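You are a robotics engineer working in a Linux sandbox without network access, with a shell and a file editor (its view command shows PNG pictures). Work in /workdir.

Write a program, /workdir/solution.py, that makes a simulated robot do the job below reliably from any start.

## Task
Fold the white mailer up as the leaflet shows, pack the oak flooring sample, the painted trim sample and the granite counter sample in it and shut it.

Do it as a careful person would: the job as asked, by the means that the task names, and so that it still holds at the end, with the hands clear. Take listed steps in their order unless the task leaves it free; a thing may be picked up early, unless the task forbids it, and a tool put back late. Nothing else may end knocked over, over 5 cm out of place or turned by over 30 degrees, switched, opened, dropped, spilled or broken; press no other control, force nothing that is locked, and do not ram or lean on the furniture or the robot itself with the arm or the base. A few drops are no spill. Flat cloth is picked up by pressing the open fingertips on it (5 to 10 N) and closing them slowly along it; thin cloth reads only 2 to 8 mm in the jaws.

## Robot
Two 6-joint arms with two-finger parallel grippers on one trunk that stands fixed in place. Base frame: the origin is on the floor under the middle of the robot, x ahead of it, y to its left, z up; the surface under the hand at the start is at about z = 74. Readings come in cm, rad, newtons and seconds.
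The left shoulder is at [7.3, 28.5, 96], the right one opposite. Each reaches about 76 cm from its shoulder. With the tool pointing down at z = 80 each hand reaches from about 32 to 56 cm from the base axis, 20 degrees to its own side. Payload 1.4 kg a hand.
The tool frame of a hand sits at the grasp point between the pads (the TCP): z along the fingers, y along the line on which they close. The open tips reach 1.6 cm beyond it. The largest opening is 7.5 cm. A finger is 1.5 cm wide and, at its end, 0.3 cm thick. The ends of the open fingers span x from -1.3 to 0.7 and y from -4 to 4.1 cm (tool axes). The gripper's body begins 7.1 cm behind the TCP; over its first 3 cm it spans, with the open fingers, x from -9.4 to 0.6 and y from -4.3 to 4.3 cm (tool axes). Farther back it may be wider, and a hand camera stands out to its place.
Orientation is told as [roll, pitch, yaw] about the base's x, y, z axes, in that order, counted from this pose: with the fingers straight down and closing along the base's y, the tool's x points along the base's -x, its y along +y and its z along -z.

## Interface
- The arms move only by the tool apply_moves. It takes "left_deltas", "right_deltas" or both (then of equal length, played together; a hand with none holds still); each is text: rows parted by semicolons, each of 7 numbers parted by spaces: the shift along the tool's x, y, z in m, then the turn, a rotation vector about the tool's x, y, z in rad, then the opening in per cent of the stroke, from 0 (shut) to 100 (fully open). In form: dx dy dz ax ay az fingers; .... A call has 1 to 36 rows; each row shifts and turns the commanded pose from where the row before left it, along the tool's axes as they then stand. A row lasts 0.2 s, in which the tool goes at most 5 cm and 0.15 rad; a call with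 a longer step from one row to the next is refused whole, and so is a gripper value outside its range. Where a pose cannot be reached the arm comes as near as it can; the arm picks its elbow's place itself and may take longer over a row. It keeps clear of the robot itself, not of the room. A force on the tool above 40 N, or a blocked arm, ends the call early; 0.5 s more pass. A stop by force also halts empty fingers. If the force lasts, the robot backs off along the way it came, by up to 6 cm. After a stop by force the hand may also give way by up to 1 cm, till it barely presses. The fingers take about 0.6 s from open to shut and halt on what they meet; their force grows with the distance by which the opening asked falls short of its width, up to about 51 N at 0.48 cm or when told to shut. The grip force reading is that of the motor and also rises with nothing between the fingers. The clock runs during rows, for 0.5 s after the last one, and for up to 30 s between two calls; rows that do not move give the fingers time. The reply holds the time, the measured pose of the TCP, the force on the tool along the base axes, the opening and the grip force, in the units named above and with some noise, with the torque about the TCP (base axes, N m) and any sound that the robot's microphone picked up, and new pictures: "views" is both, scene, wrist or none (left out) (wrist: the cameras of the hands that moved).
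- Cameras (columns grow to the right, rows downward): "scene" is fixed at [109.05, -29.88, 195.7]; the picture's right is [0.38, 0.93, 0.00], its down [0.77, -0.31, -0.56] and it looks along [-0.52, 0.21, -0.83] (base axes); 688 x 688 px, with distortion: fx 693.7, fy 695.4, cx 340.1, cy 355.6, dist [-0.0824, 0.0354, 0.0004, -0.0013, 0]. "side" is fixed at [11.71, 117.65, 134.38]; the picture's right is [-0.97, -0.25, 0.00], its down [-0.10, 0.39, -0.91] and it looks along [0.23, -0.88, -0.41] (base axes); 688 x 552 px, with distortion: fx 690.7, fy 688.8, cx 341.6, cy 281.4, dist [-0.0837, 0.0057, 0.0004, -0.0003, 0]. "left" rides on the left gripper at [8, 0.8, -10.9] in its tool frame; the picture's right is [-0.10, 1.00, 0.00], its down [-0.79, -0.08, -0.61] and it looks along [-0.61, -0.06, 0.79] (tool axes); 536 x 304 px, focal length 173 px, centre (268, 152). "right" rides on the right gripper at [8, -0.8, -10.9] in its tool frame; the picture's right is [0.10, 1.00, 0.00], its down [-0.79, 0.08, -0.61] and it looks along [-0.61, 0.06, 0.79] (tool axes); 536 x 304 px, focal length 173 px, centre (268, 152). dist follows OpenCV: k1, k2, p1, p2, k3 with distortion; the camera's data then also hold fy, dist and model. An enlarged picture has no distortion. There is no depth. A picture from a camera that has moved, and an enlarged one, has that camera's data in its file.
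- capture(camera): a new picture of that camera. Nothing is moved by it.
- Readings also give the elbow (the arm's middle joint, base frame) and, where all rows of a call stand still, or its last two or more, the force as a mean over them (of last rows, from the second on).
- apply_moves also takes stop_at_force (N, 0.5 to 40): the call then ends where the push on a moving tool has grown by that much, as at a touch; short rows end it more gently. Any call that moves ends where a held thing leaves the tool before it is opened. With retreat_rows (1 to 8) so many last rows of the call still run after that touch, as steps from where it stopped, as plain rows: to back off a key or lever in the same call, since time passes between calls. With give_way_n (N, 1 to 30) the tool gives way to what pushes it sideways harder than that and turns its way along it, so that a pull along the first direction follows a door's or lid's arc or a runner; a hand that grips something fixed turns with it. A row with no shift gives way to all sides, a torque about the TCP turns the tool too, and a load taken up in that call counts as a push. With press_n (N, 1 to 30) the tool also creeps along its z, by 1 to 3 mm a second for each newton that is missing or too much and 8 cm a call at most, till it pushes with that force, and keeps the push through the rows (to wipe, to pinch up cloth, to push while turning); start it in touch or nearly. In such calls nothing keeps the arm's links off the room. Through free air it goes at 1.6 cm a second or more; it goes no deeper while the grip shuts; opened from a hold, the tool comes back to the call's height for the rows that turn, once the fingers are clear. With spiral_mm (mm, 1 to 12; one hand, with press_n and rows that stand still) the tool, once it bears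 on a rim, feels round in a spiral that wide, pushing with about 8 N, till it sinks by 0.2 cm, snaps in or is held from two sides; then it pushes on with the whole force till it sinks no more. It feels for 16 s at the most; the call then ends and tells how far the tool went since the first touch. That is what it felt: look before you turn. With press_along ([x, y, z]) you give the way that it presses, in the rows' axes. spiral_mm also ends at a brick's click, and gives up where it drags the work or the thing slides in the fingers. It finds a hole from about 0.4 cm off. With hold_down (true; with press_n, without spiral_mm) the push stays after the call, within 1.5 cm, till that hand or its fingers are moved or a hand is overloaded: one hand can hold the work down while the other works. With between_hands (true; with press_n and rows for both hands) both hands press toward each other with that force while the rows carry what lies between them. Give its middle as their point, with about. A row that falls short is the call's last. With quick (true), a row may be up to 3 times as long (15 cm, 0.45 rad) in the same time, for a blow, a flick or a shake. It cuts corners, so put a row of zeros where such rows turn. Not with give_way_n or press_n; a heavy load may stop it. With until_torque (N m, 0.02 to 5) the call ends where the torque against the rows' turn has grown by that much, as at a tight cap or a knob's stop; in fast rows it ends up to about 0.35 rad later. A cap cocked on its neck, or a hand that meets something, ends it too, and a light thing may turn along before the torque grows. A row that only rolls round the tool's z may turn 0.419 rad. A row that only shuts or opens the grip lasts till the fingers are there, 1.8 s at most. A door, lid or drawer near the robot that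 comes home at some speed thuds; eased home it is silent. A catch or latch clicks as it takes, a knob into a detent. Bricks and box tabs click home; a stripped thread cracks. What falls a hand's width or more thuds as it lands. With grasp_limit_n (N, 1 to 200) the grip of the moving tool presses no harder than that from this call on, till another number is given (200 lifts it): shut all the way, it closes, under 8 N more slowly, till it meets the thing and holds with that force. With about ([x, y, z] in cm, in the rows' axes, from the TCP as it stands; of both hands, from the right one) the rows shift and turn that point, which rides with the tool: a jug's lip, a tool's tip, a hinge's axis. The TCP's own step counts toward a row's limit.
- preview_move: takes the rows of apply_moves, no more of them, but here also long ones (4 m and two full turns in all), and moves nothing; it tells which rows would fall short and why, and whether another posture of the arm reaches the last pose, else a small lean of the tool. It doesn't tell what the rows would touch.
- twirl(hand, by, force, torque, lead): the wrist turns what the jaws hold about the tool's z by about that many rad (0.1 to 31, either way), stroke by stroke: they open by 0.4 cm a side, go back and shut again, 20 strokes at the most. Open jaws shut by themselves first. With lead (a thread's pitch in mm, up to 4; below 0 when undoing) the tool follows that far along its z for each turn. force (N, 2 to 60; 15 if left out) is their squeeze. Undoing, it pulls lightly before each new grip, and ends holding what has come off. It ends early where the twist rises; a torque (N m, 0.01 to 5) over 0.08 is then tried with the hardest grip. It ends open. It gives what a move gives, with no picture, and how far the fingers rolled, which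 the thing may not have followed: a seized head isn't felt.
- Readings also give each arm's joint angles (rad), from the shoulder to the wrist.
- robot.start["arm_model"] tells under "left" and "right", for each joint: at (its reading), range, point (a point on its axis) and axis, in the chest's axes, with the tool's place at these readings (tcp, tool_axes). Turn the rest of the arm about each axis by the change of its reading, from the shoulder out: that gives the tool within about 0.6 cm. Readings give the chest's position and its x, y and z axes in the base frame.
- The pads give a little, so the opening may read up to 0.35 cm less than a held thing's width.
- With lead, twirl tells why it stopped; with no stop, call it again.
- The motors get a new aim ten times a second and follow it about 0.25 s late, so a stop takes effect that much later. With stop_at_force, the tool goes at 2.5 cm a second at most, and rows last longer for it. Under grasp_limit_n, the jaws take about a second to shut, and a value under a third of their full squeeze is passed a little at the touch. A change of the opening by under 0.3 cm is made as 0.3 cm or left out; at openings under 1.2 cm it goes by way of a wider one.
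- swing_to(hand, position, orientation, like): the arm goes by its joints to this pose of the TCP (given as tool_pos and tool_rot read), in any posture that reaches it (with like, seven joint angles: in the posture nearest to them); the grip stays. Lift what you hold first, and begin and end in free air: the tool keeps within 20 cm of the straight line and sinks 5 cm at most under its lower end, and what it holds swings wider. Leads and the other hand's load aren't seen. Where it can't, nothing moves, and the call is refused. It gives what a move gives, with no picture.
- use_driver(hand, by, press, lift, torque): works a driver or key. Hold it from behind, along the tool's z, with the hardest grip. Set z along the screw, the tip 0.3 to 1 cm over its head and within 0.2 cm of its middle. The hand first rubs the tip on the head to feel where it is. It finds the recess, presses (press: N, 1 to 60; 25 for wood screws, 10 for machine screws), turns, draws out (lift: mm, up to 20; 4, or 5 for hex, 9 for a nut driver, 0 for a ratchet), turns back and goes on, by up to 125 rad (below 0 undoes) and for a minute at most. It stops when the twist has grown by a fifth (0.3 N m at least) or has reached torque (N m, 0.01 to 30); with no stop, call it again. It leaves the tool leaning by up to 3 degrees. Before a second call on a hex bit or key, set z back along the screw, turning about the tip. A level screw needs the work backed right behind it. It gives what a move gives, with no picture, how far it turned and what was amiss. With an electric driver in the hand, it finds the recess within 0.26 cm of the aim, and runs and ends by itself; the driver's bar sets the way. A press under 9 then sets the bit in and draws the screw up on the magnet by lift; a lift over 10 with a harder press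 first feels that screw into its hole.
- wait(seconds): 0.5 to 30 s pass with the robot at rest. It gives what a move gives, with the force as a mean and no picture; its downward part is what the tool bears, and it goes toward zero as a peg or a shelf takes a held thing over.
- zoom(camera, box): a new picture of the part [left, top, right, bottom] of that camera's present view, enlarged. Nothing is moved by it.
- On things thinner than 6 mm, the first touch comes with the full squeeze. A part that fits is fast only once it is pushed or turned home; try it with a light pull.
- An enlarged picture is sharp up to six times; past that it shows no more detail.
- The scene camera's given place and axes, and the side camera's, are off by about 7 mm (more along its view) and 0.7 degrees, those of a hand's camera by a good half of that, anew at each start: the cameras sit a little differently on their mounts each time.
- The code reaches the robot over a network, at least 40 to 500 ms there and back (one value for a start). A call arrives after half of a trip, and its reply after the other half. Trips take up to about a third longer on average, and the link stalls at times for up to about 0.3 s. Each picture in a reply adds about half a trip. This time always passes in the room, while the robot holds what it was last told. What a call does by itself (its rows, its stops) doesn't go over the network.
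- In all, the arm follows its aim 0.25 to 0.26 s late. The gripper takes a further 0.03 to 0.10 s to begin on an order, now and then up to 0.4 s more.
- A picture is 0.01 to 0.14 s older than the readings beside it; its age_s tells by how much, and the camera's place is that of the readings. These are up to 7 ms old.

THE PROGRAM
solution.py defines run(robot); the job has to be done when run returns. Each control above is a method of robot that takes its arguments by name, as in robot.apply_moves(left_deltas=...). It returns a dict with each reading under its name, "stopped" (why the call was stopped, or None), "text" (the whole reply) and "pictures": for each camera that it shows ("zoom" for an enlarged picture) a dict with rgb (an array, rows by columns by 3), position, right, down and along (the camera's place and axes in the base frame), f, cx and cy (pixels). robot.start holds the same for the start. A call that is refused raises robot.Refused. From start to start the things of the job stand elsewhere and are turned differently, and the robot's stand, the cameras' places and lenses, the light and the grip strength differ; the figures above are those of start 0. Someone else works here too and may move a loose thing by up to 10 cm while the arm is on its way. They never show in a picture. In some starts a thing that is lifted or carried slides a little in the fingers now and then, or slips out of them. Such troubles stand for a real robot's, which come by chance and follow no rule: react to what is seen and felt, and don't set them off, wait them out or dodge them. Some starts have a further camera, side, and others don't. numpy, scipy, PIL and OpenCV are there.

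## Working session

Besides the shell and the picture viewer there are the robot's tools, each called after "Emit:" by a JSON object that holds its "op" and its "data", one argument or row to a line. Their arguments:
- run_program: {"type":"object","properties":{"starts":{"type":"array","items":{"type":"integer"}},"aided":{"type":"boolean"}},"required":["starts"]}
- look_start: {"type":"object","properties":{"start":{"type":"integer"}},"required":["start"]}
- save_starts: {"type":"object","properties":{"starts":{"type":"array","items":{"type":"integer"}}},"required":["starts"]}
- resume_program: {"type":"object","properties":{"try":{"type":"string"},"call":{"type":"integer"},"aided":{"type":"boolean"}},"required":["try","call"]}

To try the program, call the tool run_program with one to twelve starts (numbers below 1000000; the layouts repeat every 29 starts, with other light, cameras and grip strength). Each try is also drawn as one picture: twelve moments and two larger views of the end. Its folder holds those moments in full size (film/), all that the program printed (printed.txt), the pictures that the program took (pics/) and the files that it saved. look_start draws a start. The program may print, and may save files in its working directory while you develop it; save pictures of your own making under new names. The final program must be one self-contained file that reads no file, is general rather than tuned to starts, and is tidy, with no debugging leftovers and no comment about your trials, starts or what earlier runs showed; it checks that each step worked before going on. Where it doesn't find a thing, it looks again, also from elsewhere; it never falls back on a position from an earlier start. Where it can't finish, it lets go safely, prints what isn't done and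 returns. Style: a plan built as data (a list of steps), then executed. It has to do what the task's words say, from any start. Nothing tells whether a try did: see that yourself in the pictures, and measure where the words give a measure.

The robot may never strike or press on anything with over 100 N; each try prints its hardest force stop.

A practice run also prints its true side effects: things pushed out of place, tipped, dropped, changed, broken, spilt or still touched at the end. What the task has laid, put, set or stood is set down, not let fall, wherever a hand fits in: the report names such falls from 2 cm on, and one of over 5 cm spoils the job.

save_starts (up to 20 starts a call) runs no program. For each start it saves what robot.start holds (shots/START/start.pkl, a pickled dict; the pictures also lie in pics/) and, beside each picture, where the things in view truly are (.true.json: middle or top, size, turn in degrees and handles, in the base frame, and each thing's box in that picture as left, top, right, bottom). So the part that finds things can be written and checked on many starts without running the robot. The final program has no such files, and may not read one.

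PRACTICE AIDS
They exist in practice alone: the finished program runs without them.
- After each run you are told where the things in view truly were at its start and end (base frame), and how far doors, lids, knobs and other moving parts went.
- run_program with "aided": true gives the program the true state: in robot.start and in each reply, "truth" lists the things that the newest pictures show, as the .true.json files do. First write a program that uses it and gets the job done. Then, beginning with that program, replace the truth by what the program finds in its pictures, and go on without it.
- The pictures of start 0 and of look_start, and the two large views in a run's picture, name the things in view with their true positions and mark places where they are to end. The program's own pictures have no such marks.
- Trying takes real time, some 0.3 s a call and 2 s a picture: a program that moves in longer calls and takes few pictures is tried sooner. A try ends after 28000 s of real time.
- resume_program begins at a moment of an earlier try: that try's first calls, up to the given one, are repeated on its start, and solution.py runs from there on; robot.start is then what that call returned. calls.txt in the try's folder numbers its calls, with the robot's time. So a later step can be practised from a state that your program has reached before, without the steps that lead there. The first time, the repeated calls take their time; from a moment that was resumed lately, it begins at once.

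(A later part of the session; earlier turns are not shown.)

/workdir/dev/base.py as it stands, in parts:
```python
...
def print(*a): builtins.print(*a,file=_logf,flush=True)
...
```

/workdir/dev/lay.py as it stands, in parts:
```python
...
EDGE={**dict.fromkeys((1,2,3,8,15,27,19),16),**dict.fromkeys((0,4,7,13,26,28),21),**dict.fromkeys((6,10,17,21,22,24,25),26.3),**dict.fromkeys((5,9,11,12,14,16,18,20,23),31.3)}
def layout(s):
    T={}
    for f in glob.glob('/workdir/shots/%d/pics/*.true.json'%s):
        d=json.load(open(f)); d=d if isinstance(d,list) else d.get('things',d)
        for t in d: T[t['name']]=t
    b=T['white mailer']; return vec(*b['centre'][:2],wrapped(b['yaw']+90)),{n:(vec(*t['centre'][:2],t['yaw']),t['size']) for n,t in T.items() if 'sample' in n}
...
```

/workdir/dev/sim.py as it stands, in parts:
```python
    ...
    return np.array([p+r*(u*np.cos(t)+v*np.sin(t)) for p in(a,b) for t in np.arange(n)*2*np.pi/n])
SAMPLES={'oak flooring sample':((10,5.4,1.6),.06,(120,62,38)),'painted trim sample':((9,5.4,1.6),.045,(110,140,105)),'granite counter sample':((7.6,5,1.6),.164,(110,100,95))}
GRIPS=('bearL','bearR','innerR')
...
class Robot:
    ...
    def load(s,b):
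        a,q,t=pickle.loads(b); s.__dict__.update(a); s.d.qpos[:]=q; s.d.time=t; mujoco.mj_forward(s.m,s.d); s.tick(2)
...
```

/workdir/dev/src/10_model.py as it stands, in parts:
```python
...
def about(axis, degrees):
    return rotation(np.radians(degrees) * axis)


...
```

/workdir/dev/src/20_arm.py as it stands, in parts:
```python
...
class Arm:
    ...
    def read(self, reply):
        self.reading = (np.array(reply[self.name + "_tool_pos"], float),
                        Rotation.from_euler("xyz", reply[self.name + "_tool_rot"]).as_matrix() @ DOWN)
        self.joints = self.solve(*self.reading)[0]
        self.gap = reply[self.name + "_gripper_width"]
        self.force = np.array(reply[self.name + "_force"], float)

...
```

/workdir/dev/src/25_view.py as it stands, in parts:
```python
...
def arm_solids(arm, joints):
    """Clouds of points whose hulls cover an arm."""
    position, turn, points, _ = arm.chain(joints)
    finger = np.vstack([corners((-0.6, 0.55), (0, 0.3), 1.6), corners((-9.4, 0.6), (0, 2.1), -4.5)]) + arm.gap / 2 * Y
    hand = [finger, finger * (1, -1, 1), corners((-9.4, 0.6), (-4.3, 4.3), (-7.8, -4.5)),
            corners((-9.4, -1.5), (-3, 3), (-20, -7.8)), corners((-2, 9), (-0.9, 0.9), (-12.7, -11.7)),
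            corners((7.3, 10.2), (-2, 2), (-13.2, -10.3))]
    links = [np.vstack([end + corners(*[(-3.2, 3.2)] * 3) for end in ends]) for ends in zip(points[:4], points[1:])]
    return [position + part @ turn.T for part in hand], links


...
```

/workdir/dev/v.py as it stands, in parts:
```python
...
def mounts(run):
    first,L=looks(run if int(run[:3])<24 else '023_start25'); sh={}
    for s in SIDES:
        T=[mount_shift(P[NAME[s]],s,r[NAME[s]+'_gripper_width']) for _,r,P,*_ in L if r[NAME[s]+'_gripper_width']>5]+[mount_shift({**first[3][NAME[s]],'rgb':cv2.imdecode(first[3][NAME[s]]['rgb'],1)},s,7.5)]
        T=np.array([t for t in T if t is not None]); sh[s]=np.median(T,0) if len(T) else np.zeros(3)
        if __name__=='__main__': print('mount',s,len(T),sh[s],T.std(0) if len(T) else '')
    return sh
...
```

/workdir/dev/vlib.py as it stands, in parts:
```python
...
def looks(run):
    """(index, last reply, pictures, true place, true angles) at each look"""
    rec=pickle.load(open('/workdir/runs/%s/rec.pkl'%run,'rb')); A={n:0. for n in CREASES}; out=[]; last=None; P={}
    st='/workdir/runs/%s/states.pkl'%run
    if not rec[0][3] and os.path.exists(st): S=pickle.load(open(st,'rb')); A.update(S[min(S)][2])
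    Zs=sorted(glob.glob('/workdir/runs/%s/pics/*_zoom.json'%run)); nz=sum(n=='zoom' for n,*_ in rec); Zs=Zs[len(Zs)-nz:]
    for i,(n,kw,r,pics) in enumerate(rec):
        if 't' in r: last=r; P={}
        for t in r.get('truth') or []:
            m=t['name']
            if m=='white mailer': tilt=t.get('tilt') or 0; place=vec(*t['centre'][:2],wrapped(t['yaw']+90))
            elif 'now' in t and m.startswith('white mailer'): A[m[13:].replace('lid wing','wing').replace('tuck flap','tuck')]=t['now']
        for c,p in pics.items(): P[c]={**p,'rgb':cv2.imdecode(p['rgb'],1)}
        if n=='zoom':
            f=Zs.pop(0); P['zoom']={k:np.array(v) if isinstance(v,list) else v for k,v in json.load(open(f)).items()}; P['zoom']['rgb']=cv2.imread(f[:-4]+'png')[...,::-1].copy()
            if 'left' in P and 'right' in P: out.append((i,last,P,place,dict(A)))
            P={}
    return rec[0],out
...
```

View /workdir/pics/m.png

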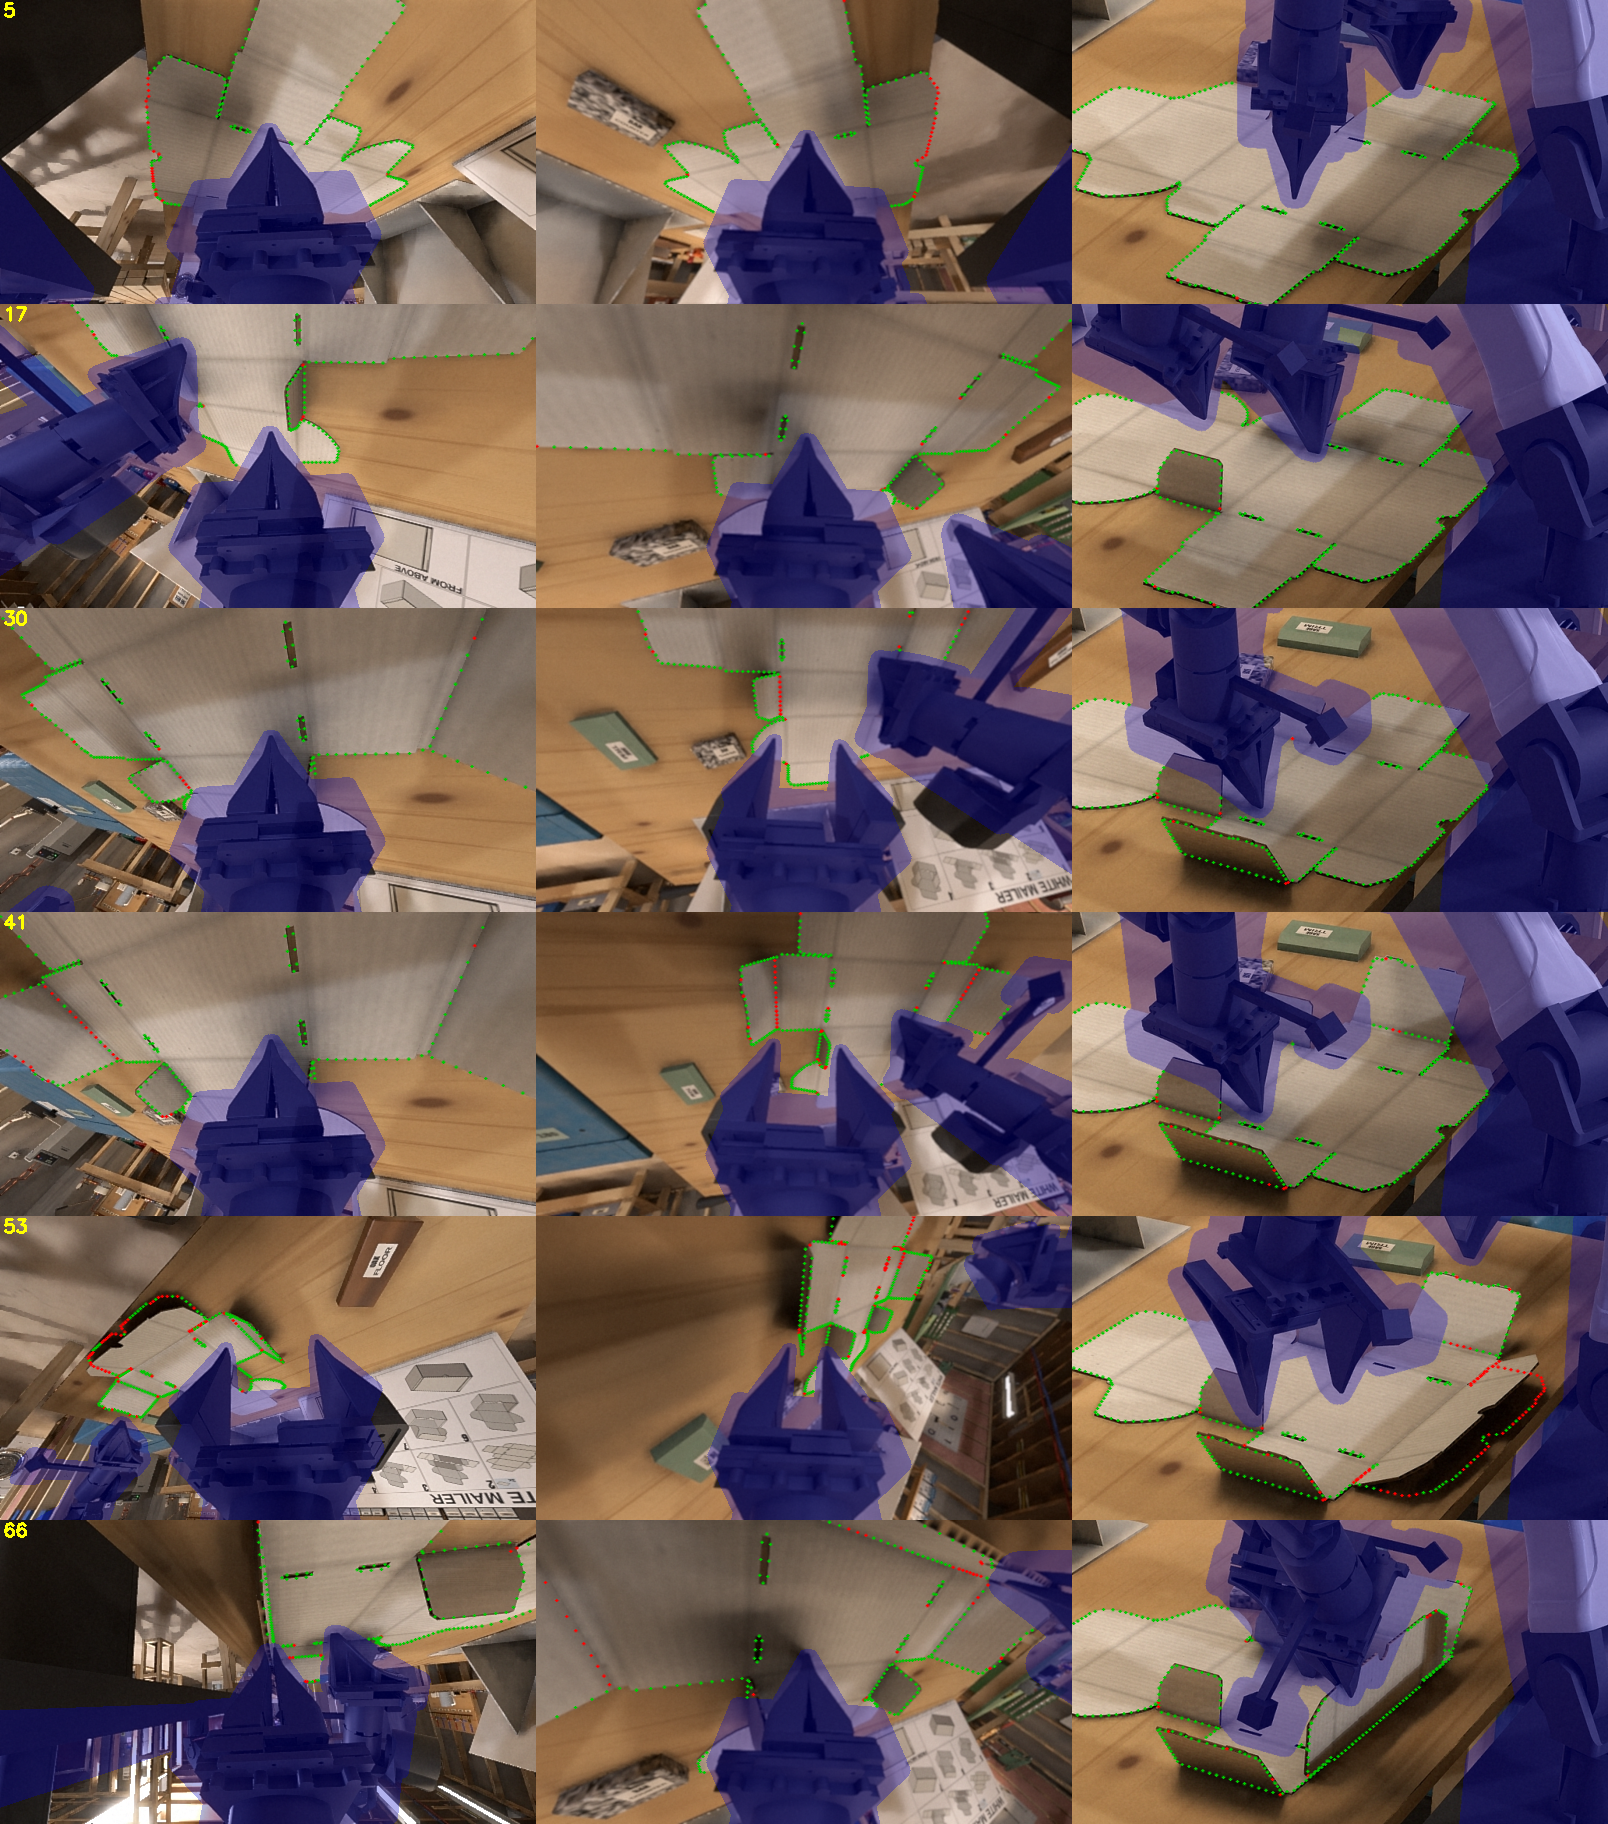

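```bash
cd /workdir/dev; python3 v.py 034_start25 | cut -c1-200;  python3 v.py 037_start25 | cut -c1-200; python3 v.py 032_start25 7 24 3 | cut -c1-200
```

```text
mount 1 7 [-0.04 -0.28 -0.45] [0.01 0.   0.02]
mount -1 2 [ 0.46 -0.24 -0.42] [0.02 0.   0.02]
6 0.08 128/0.75 180/0.53 346/0.71 L [-0.2 -0.2  0.1 -0.1  0.2 -1.2] [-0.2 -0.2  0.2] R [-0.3  0.1 -0.   0.6 -0.7  1.2] [-0.3 -0.   0.1] low+3
14 0.06 182/0.69 149/0.79 310/0.78 L [ 0.3 -0.   0.1  0.4 -0.3  0.1] [-0.2  0.2 -0.1] R [-0.4 -0.2  0.2  0.1 -0.5  1.8] [-0.2 -0.2  0.1] low+4
31 0.06 140/0.74 101/0.68 313/0.77 L [ 0.2 -0.2  0.   0.6  0.3 -0.5] [-0.2  0.1  0.1] R [0.2 0.1 0.1 0.1 0.1 1.9] [-0.3  0.1 -0.1] low+4
41 0.07 192/0.71 185/0.62 284/0.72 L [ 0.5 -0.1  0.2  0.6  0.8 -0.1] [-0.3  0.1  0.1] R [-0.2 -0.2  0.1  0.9 -0.5  0.7] [-0.3 -0.   0.1] low+4
45 0.07 172/0.86 193/0.68 344/0.74 L [ 0.5 -0.2  0.1  1.   0.4 -0.6] [-0.2  0.2  0.2] R [ 0.   0.1  0.1  0.5 -0.4  0.9] [-0.2  0.1  0. ] lbe-3 low+5
55 0.07 267/0.85 185/0.58 267/0.82 L [ 0.2 -0.1  0.3 -0.5  0.3 -1.7] [-0.1 -0.   0. ] R [-0.1 -0.1 -0.   0.6 -0.4  0.4] [-0.2  0.   0.1] low+6
60 0.07 268/0.84 187/0.58 269/0.82 L [ 0.2 -0.1  0.4 -0.7  0.4 -1.6] [-0.1 -0.   0. ] R [-0.1 -0.  -0.   0.5 -0.4  0.5] [-0.1  0.1  0.1] low+7
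mount 1 7 [-0.04 -0.28 -0.45] [0.01 0.   0.02]
mount -1 2 [ 0.46 -0.24 -0.42] [0.02 0.   0.02]
5 0.07 150/0.75 173/0.69 306/0.84 L [ 0.5 -0.3  0.1  0.8  0.4 -0.7] [-0.2  0.2  0.2] R [-0.1 -0.   0.1  0.6 -0.4  0.2] [-0.2  0.   0.1] low+5
28 0.07 295/0.83 153/0.65 322/0.78 L [ 0.2 -0.5 -0.3  1.2  0.1 -0.3] [-0.2  0.2  0.2] R [-0.1 -0.2  0.1  0.8 -0.3  0.1] [-0.2  0.   0.2] lwt+5
33 0.07 304/0.83 152/0.71 330/0.76 L [ 0.1 -0.4 -0.1  0.5 -0.2 -1. ] [-0.1  0.1  0.2] R [-0.2 -0.3  0.   1.  -0.3  0.2] [-0.2  0.   0.2] lwt+6
mount 1 7 [-0.04 -0.28 -0.45] [0.01 0.   0.02]
mount -1 2 [ 0.46 -0.24 -0.42] [0.02 0.   0.02]
5 0.06 59/0.75 98/0.87 205/0.77 L [ 0.2  0.1 -0.1 -0.6  0.1 -1.4] [ 0.2 -0.2  0.1] R [ 0.1 -0.6  0.3  0.   0.7  1.1] [ 0.  -0.   0.3] 
44 0.06 72/0.90 100/0.87 190/0.79 L [-0.  -0.1 -0.2 -0.3  0.1  0.3] [ 0.2 -0.2  0.2] R [-0.1 -0.6  0.3 -0.2  0.5  1.1] [ 0.1 -0.1  0.3] 
51 0.05 93/0.94 173/0.82 L [ 0.3 -0.5  0.6 -0.7  0.2 -1.5] [0.  0.  0.2] R [0. 0. 0. 0. 0. 0.] [0. 0. 0.] 
55 0.06 98/0.86 143/0.80 181/0.77 L [ 0.1 -0.4  0.1 -0.1 -0.  -0.5] [ 0.1 -0.   0.2] R [-0.5 -0.2  0.5 -0.4  0.   1.7] [ 0.  -0.3  0.1] 
59 0.05 52/0.96 69/0.80 168/0.81 L [ 0.2 -0.1 -0.  -0.2 -0.1 -1.1] [ 0.2 -0.1  0.1] R [-0.1  0.  -0.1 -0.3 -0.6  0.8] [0.1 0.2 0. ] 
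82 0.06 58/0.93 56/0.95 184/0.77 L [ 0.2 -0.  -0.1 -0.2 -0.4 -1.1] [0.2 0.  0.1] R [ 0.   0.  -0.1 -0.2 -0.1  0.8] [0.  0.2 0. ] 
89 0.07 190/0.81 76/0.92 304/0.74 L [ 0.7  0.3 -0.1  0.4  1.2 -1.7] [-0.   0.1 -0.3] R [ 0.1 -0.4  0.4 -0.3 -0.1  1.4] [-0.1  0.2  0.1] 
94 0.10 271/0.76 275/0.83 309/0.76 L [-0.4 -0.4  0.5 -0.7 -0.7 -1.7] [-0.  -0.2  0.2] R [ 0.1 -0.6  0.6 -0.6  0.5  2. ] [0.  0.  0.2] low+3 rfe+3
100 0.09 260/0.78 277/0.85 303/0.81 L [ 0.5 -0.   0.1 -0.1  0.4 -2.1] [-0.2  0.  -0. ] R [-0.4 -0.1  0.3 -0.6 -0.6  2.4] [ 0.   0.2 -0.1] low+3
104 0.08 184/0.52 226/0.77 336/0.75 L [ 0.   0.1  0.1 -0.4  0.7 -0.8] [-0.1 -0.2 -0. ] R [-0.2  0.   0.2 -0.7 -0.4  2.3] [ 0.1  0.2 -0.1] low+4
110 0.08 169/0.75 287/0.85 258/0.83 L [ 0.4  0.1  0.1 -0.6  0.2 -1.4] [ 0.1  0.1 -0. ] R [-0.5 -0.3  0.3 -0.5 -0.5  2.3] [-0.   0.1  0. ] low+4
116 0.06 249/0.84 195/0.77 L [ 0.5 -0.3  0.  -0.1  0.2 -1.6] [0.  0.1 0.1] R [0. 0. 0. 0. 0. 0.] [0. 0. 0.] low+4
120 0.07 248/0.75 215/0.57 226/0.70 L [ 0.5 -0.3  0.1 -0.3  0.3 -1.5] [0.1 0.  0.1] R [-0.3 -0.   0.1  0.3  0.   1.2] [-0.  -0.3 -0. ] low+5 lwt+3
126 0.07 327/0.74 169/0.73 221/0.72 L [ 0.6 -0.6 -0.1  0.4  0.  -1.5] [-0.   0.2  0.3] R [-0.4 -0.3 -0.3  0.  -0.5  1.4] [ 0.1 -0.   0.3] low+4
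132 0.06 305/0.76 219/0.69 L [ 0.5 -0.3  0.1 -0.   0.2 -1.6] [-0.   0.1  0.1] R [0. 0. 0. 0. 0. 0.] [0. 0. 0.] low+4
137 0.07 242/0.70 191/0.61 205/0.70 L [ 0.4 -0.5 -0.   0.2  0.  -1.5] [-0.   0.1  0.2] R [-0.4  0.1  0.   0.1 -0.2  1.4] [ 0.  -0.2 -0.1] low+4
143 0.07 321/0.69 174/0.74 215/0.73 L [ 0.6 -0.4 -0.   0.2  0.4 -1.4] [-0.1  0.1  0.2] R [-0.3 -0.1 -0.2 -0.1 -0.6  1.5] [0.1 0.1 0.1] low+4
148 0.07 104/0.85 163/0.81 329/0.80 L [ 0.3 -0.1 -0.1  0.9  0.2 -1.2] [-0.2  0.1  0. ] R [-0.1 -0.4 -0.1  0.9 -0.3  1.3] [-0.2 -0.1  0.3] low+4 rwt-3
154 0.07 221/0.63 143/0.72 348/0.76 L [ 0.3 -0.1  0.2  0.7  0.6 -0.3] [-0.3  0.1  0. ] R [-0.1  0.3  0.3  0.  -1.4  0.4] [-0.4  0.1 -0. ] low+4
163 0.07 161/0.78 208/0.55 337/0.77 L [ 0.  -0.3  0.2  0.1 -0.  -1.1] [-0.2  0.   0.1] R [-0.3 -0.1  0.   0.8 -0.6  0.7] [-0.3 -0.1  0.1] low+3
173 0.07 205/0.70 192/0.65 205/0.82 L [ 0.4 -0.2  0.2  0.6  0.6 -0.4] [-0.3  0.1  0.1] R [-0.3 -0.1  0.2  0.9 -0.4  0.6] [-0.4 -0.1  0.1] low+4
177 0.09 195/0.81 240/0.61 350/0.73 L [ 0.5 -0.2  0.3  0.4  0.5 -0.6] [-0.2  0.2  0.1] R [ 0.1 -0.2 -0.1  0.5  0.2  0.9] [-0.1  0.1  0.1] low+5
187 0.07 247/0.81 154/0.67 195/0.81 L [-0.  -0.3  0.6 -0.9  0.1 -1.4] [-0.1 -0.1 -0. ] R [-0.  -0.1 -0.1  0.7 -0.1  0.5] [-0.2  0.   0.2] low+7
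192 0.07 247/0.83 154/0.69 200/0.82 L [-0.  -0.3  0.5 -0.7  0.2 -1.4] [-0.1 -0.1  0. ] R [-0.  -0.1 -0.1  0.6 -0.1  0.7] [-0.1  0.   0.1] low+7
```

View /workdir/pics/m.png

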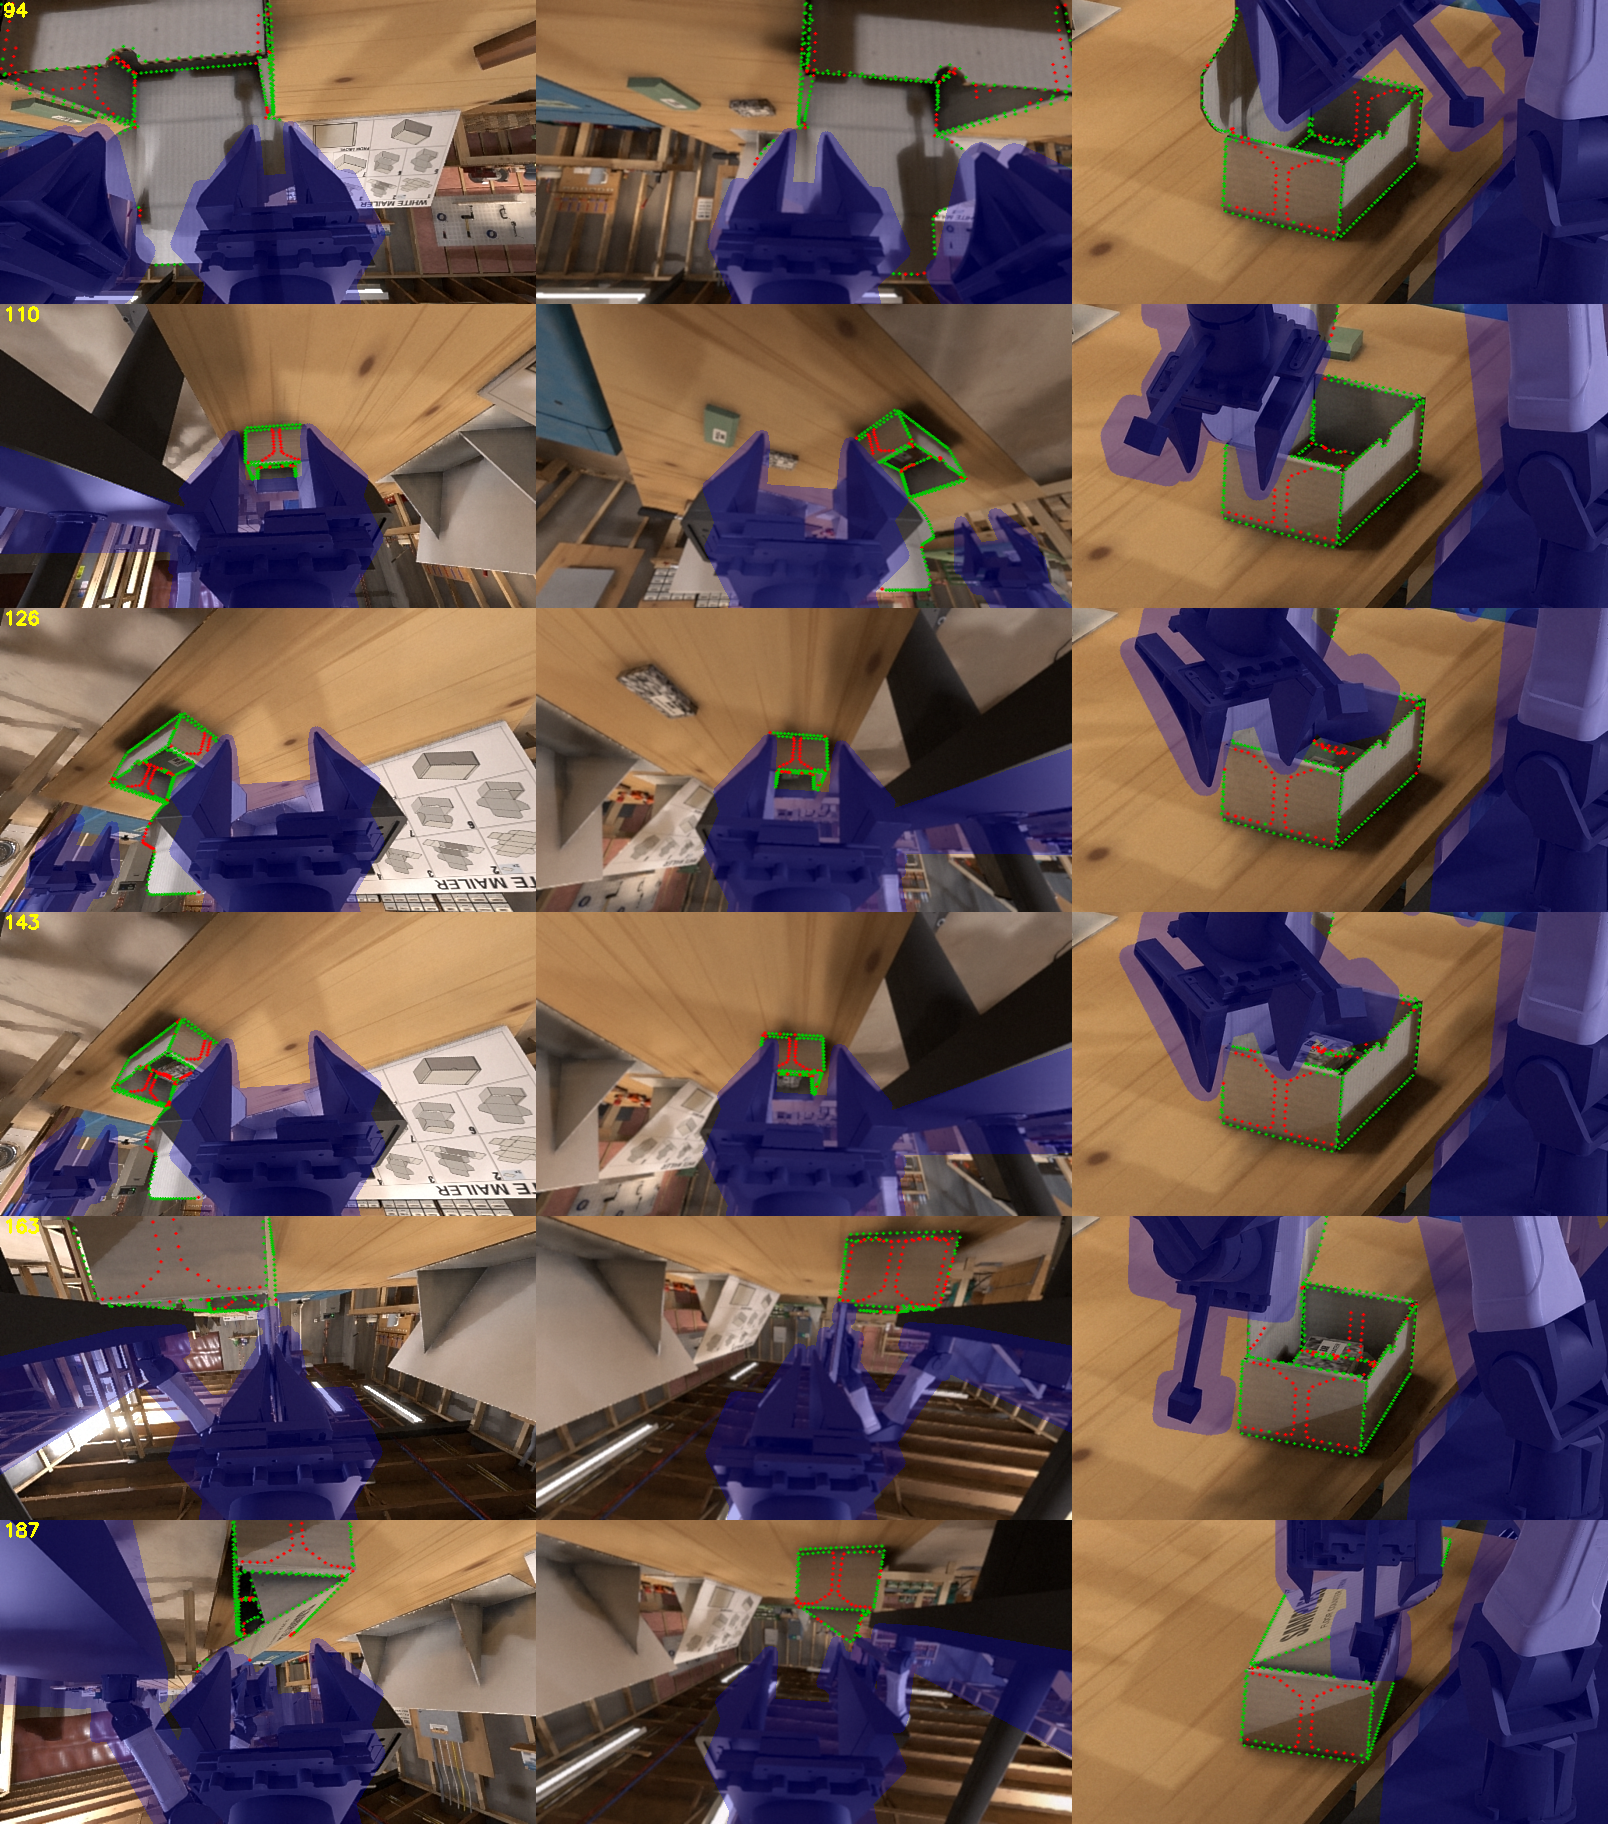

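```bash
cd /workdir/dev; ls ../shots/3 ../shots/3/pics; cat > a.py <<'EOF'
from vlib import *
def truth(s):
    T={}
    for f in glob.glob('/workdir/shots/%d/pics/*.true.json'%s):
        d=json.load(open(f)); d=d if isinstance(d,list) else d.get('things',d)
        for t in d: T[t['name']]=t
    return T
def undist(p):
    if 'dist' not in p: return p
    K=np.array([[p['f'],0,p['cx']],[0,p['fy'],p['cy']],[0,0,1]]); K2=K.copy(); K2[1,1]=p['f']
    return {**p,'rgb':cv2.undistort(p['rgb'],K,p['dist'],None,K2)}
def patch(p,c,yaw,z,half=8,cell=.125):
    g=np.arange(-half,half,cell)+cell/2; P=np.dstack([*np.meshgrid(g,g),np.zeros((len(g),)*2)])@about(Z,yaw).T+[c[0],c[1],z]
    q=(P-p['position'])@np.c_[p['right'],p['down'],p['along']]; u=q[...,:2]/q[...,2:]*p['f']+[p['cx'],p['cy']]
    return cv2.remap(p['rgb'],np.float32(u),None,cv2.INTER_LINEAR)
if __name__=='__main__':
    rows=[]
    for n in('oak flooring sample','painted trim sample','granite counter sample'):
        for cam in('scene','hand'):
            ims=[]
            for s in range(0,29,2):
                T=truth(s); st=pickle.load(open('/workdir/shots/%d/start.pkl'%s,'rb'))
                if n not in T: ims.append(np.zeros((128,128,3),'u1')); continue
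                t=T[n]; c=cam if cam=='scene' else 'left' if t['centre'][1]>0 else 'right'
                ims.append(patch(undist(st['pictures'][c]),t['centre'],t['yaw'],75.2)[...,::-1])
            rows.append(np.hstack(ims))
    cv2.imwrite('/workdir/pics/m.png',np.vstack(rows))
EOF
python3 a.py
```

```text
../shots/3:
pics
start.pkl

../shots/3/pics:
000_left.json
000_left.png
000_left.true.json
000_right.json
000_right.png
000_right.true.json
000_scene.json
000_scene.png
000_scene.true.json
000_side.json
000_side.png
000_side.true.json
```

View /workdir/pics/m.png

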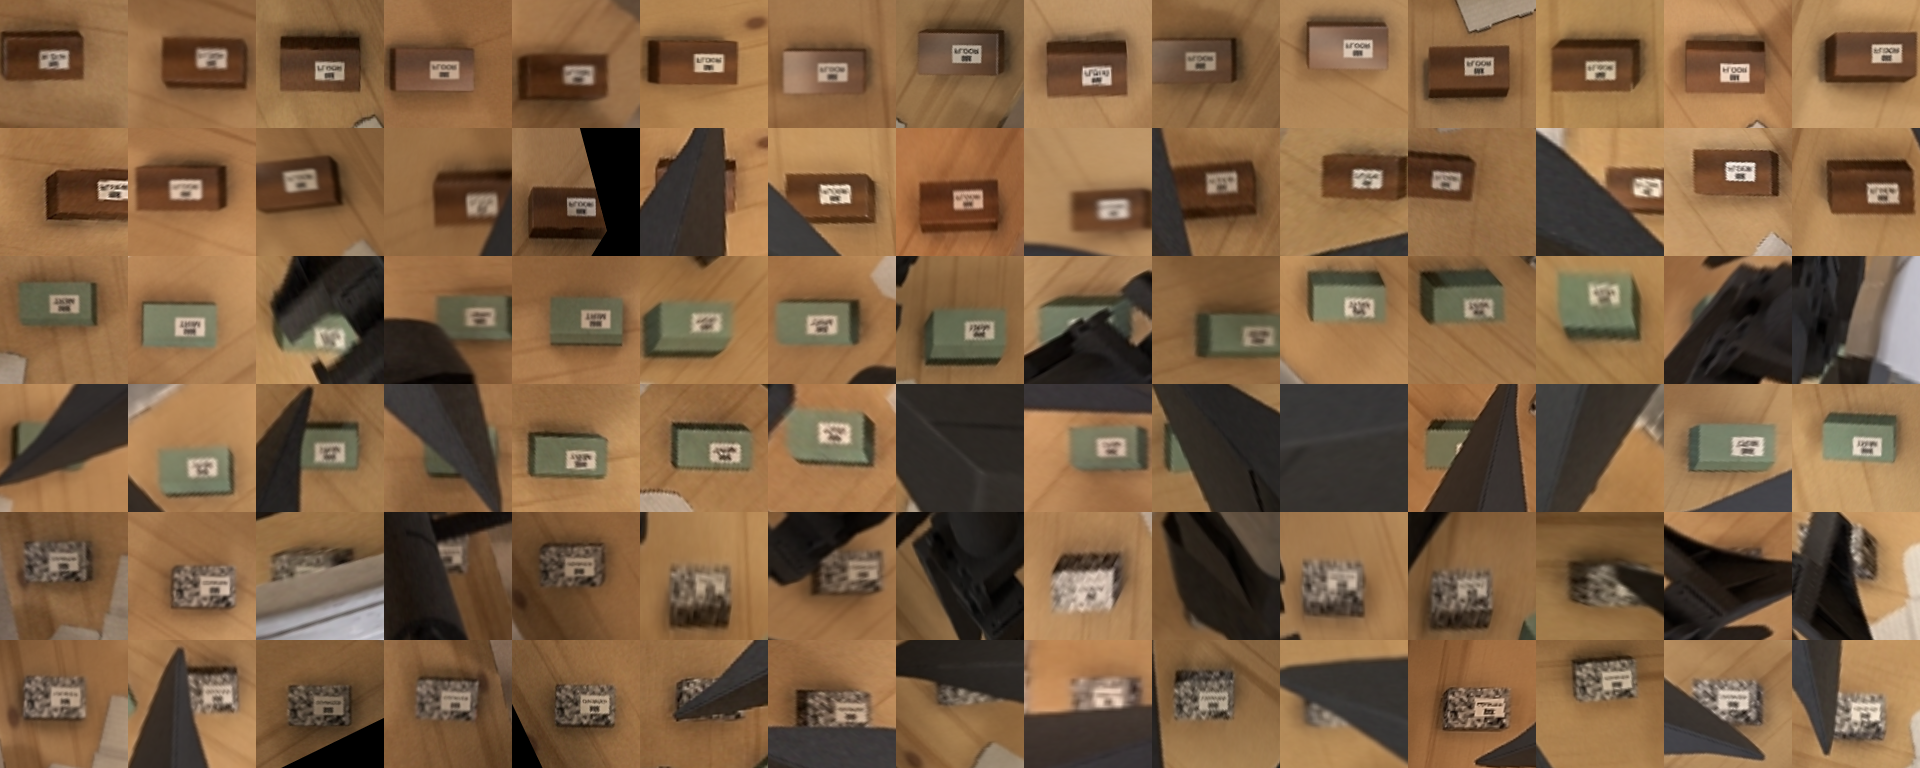

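```bash
cd /workdir/dev; cat top.py | head -30; cat static.py | head -30; cat lay.py | head -40
```

```text
"""top views of the starts in the base frame (x up 0..100, y left +70..-70)"""
import pickle,cv2,numpy as np,sys
def project(cam,P):
    q=(P-cam['position'])@np.array([cam['right'],cam['down'],cam['along']]).T; x,y=q[...,0]/q[...,2],q[...,1]/q[...,2]; k=cam.get('dist',[0]*5); r=x*x+y*y; g=1+k[0]*r+k[1]*r*r+k[4]*r**3
    return np.stack([cam['f']*x*g+cam['cx'],cam.get('fy',cam['f'])*y*g+cam['cy']],-1)
ims=[]
for s in eval(sys.argv[1]):
    cam=pickle.load(open(f'/workdir/shots/{s}/start.pkl','rb'))['pictures']['scene']; S=3.4
    X,Y=np.meshgrid(np.arange(100,0,-1/S),np.arange(70,-70,-1/S),indexing='ij')
    uv=project(cam,np.stack([X,Y,X*0+74.1],-1)).astype('f4'); o=cv2.remap(cam['rgb'][...,::-1],uv[...,0],uv[...,1],cv2.INTER_LINEAR); o=cv2.convertScaleAbs(o,alpha=1.3)
    for x in range(0,100,10):
        for y in range(-60,70,10): cv2.circle(o,(int((70-y)*S),int((100-x)*S)),1+(x%50==0 and y==0)*2,(0,0,255),-1)
    cv2.putText(o,str(s),(3,18),0,0.7,(0,255,255),2); ims.append(o)
while len(ims)%4: ims.append(ims[0]*0)
cv2.imwrite('/workdir/pics/m.png',np.vstack([np.hstack(ims[i:i+4]) for i in range(0,len(ims),4)]))
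"""static clearance of commanded poses"""
from t import *
import mujoco
def put(J,r,keys):
    mg=9
    for s,k in keys.items():
        a=J.rig.arms[s]; q,m=a.solve(k.position,k.turn); q=q+a.torques(q,k.push)/a.STIFFNESS; mg=min(mg,m,(q-a.LOW).min(),(a.HIGH-q).min()); h=NAME[s]
        r.d.qpos[r.qi[h]]=q; r.d.qpos[r.fq[h]]=k.gap/200
    mujoco.mj_kinematics(r.m,r.d); return mg
def gap(r,cap=7):
    best=(cap,'',''); B=r.m.geom('beam').id; X=r.d.geom_xpos; rb=r.m.geom_rbound
    P=[((np.linalg.norm(X[a]-X[b])-rb[a]-rb[b])*100,a,b) for a in r.own['left'] for b in r.own['right']]+[(X[a][0]*100-rb[a]*100-13.8,a,B) for h in sim.HANDS for a in r.own[h]]
    for lo,a,b in sorted(P):
        if lo>best[0]: break
        x=r.dist(r.m.geom(a).name,r.m.geom(b).name)-(.8 if b==B else 0)
        if x<best[0]: best=(round(x,1),r.m.geom(a).name,r.m.geom(b).name)
    return best
POSES={'A':(33,-4,-15),'B':(37,0,0),'C':(41,0,0)}
"""layout facts + clearance of blank poses"""
import json,glob,sys,numpy as np,cv2
exec(open('/workdir/dev/src/10_model.py').read())
EDGE={**dict.fromkeys((1,2,3,8,15,27,19),16),**dict.fromkeys((0,4,7,13,26,28),21),**dict.fromkeys((6,10,17,21,22,24,25),26.3),**dict.fromkeys((5,9,11,12,14,16,18,20,23),31.3)}
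def layout(s):
    T={}
    for f in glob.glob('/workdir/shots/%d/pics/*.true.json'%s):
        d=json.load(open(f)); d=d if isinstance(d,list) else d.get('things',d)
        for t in d: T[t['name']]=t
    b=T['white mailer']; return vec(*b['centre'][:2],wrapped(b['yaw']+90)),{n:(vec(*t['centre'][:2],t['yaw']),t['size']) for n,t in T.items() if 'sample' in n}
def put(p,pts): return np.asarray(pts)[:,:2]@about(Z,p[2])[:2,:2].T+p[:2]
def rect(size): return np.array([(a*size[0]/2,b*size[1]/2) for a,b in((1,1),(-1,1),(-1,-1),(1,-1))])
def clear(p,S):
    out={}
    for n,(q,size) in S.items():
        r=put(q,rect(size)); pts=np.vstack([np.linspace(a,b,8) for a,b in zip(r,np.roll(r,1,0))])
        out[n[:3]]=round(min(-cv2.pointPolygonTest(put(p,P.outline).astype('f4'),tuple(x),True) for P in PANELS.values() for x in pts),1)
    return out
if __name__=='__main__':
    for s,goal in eval(sys.argv[1]):
        p,S=layout(s); C=[clear(q,S) for q in np.linspace(p,vec(*goal),8)]
        print(s,EDGE[s],p,goal,{k:min(c[k] for c in C) for k in C[0]},C[-1])
```

```bash
cd /workdir/dev; python3 top.py "range(0,16)"; cp ../pics/m.png ../pics/m1.png; python3 top.py "range(16,29)"; python3 - <<'EOF'
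import sys; sys.argv=['x']
exec(open('lay.py').read().split("if __name__")[0])
for s in range(29):
    p,S=layout(s); print(s,EDGE[s],np.round(p).astype(int),*['%s %s'%(n[:3],np.round(S[n][0]).astype(int)) for n in sorted(S)])
EOF
```

```text
0 21 [ 32 -15  21] gra [ 29 -40  11] oak [44 31 80] pai [ 50 -42  10]
1 16 [27 -9 24] gra [ 32 -36  12] oak [  46   24 -123] pai [ 50 -26 -15]
2 16 [29 -7  4] gra [  47  -44 -121] oak [  36   26 -110] pai [ 54 -32 125]
3 16 [30  4 -2] gra [ 48 -21 174] oak [  41   31 -123] pai [ 38 -40 -87]
4 21 [31 -7 -7] gra [ 28 -42 122] oak [  33   26 -154] pai [  50  -46 -136]
5 31.3 [ 41  -5 -19] gra [ 40 -34  28] oak [ 60  30 101] pai [ 57 -32  44]
6 26.3 [ 47  -2 -35] gra [  33  -34 -163] oak [ 54  34 -72] pai [ 54 -38  93]
7 21 [36 -7 -5] gra [ 33 -38 133] oak [  52   19 -169] pai [  50  -34 -134]
8 16 [ 28   2 -28] gra [ 27 -29  31] oak [ 26  43 142] pai [ 42 -40 -79]
9 31.3 [42 -3  8] gra [ 66 -35 -69] oak [ 52  43 155] pai [ 63 -23 -78]
10 26.3 [ 38 -14   2] gra [ 48 -46   2] oak [ 52  16 -79] pai [ 55 -35 -42]
11 31.3 [ 42  -3 -11] gra [ 46 -36 -72] oak [ 58  37 -24] pai [ 73 -24 117]
12 31.3 [43 -5 18] gra [ 55 -44 -49] oak [  51   34 -176] pai [ 68 -21 141]
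13 21 [ 39  -1 -37] gra [ 30 -37  25] oak [ 34  29 166] pai [ 48 -38 176]
14 31.3 [ 41  11 -11] gra [ 45 -21  40] oak [ 39  47 150] pai [ 64 -12  -4]
15 16 [ 28 -10 -26] gra [ 26 -34 166] oak [34 34 88] pai [ 46 -38 -61]
16 31.3 [ 44   1 -13] gra [ 68 -23 175] oak [  56   37 -149] pai [ 56 -35 136]
17 26.3 [43 -3  2] gra [ 56 -28  -4] oak [ 37  32 -17] pai [ 43 -41 -92]
18 31.3 [ 44 -14  -6] gra [  48  -51 -129] oak [ 47  25 150] pai [ 61 -42 -74]
19 16 [ 36 -24 -47] gra [  9 -47 -77] oak [  71  -20 -148] pai [ 38 -56 -26]
20 31.3 [46  9 11] gra [ 50 -25  18] oak [  54   47 -120] pai [  69  -14 -134]
21 26.3 [43 -1 -4] gra [ 52 -38  33] oak [ 47  40 104] pai [ 32 -21  79]
22 26.3 [ 42   9 -19] gra [ 40 -26  -8] oak [46 39 -1] pai [  53  -21 -130]
23 31.3 [ 43  -4 -17] gra [ 55 -40 133] oak [ 57  27 -64] pai [ 68 -28 -32]
24 26.3 [41  4 -1] gra [ 37 -32 -91] oak [  59   36 -178] pai [ 62 -28  48]
25 26.3 [39  4 -9] gra [ 56 -18 105] oak [ 41  39 143] pai [ 53 -32   8]
26 21 [ 39   8 -15] gra [ 49 -20 134] oak [  40   41 -145] pai [ 46 -35 -25]
27 16 [33  4 10] gra [ 52 -16  -8] oak [  48   39 -161] pai [ 50 -36  41]
28 21 [ 35  -6 -25] gra [ 55 -32  76] oak [ 44  28 -19] pai [  48  -53 -165]
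```

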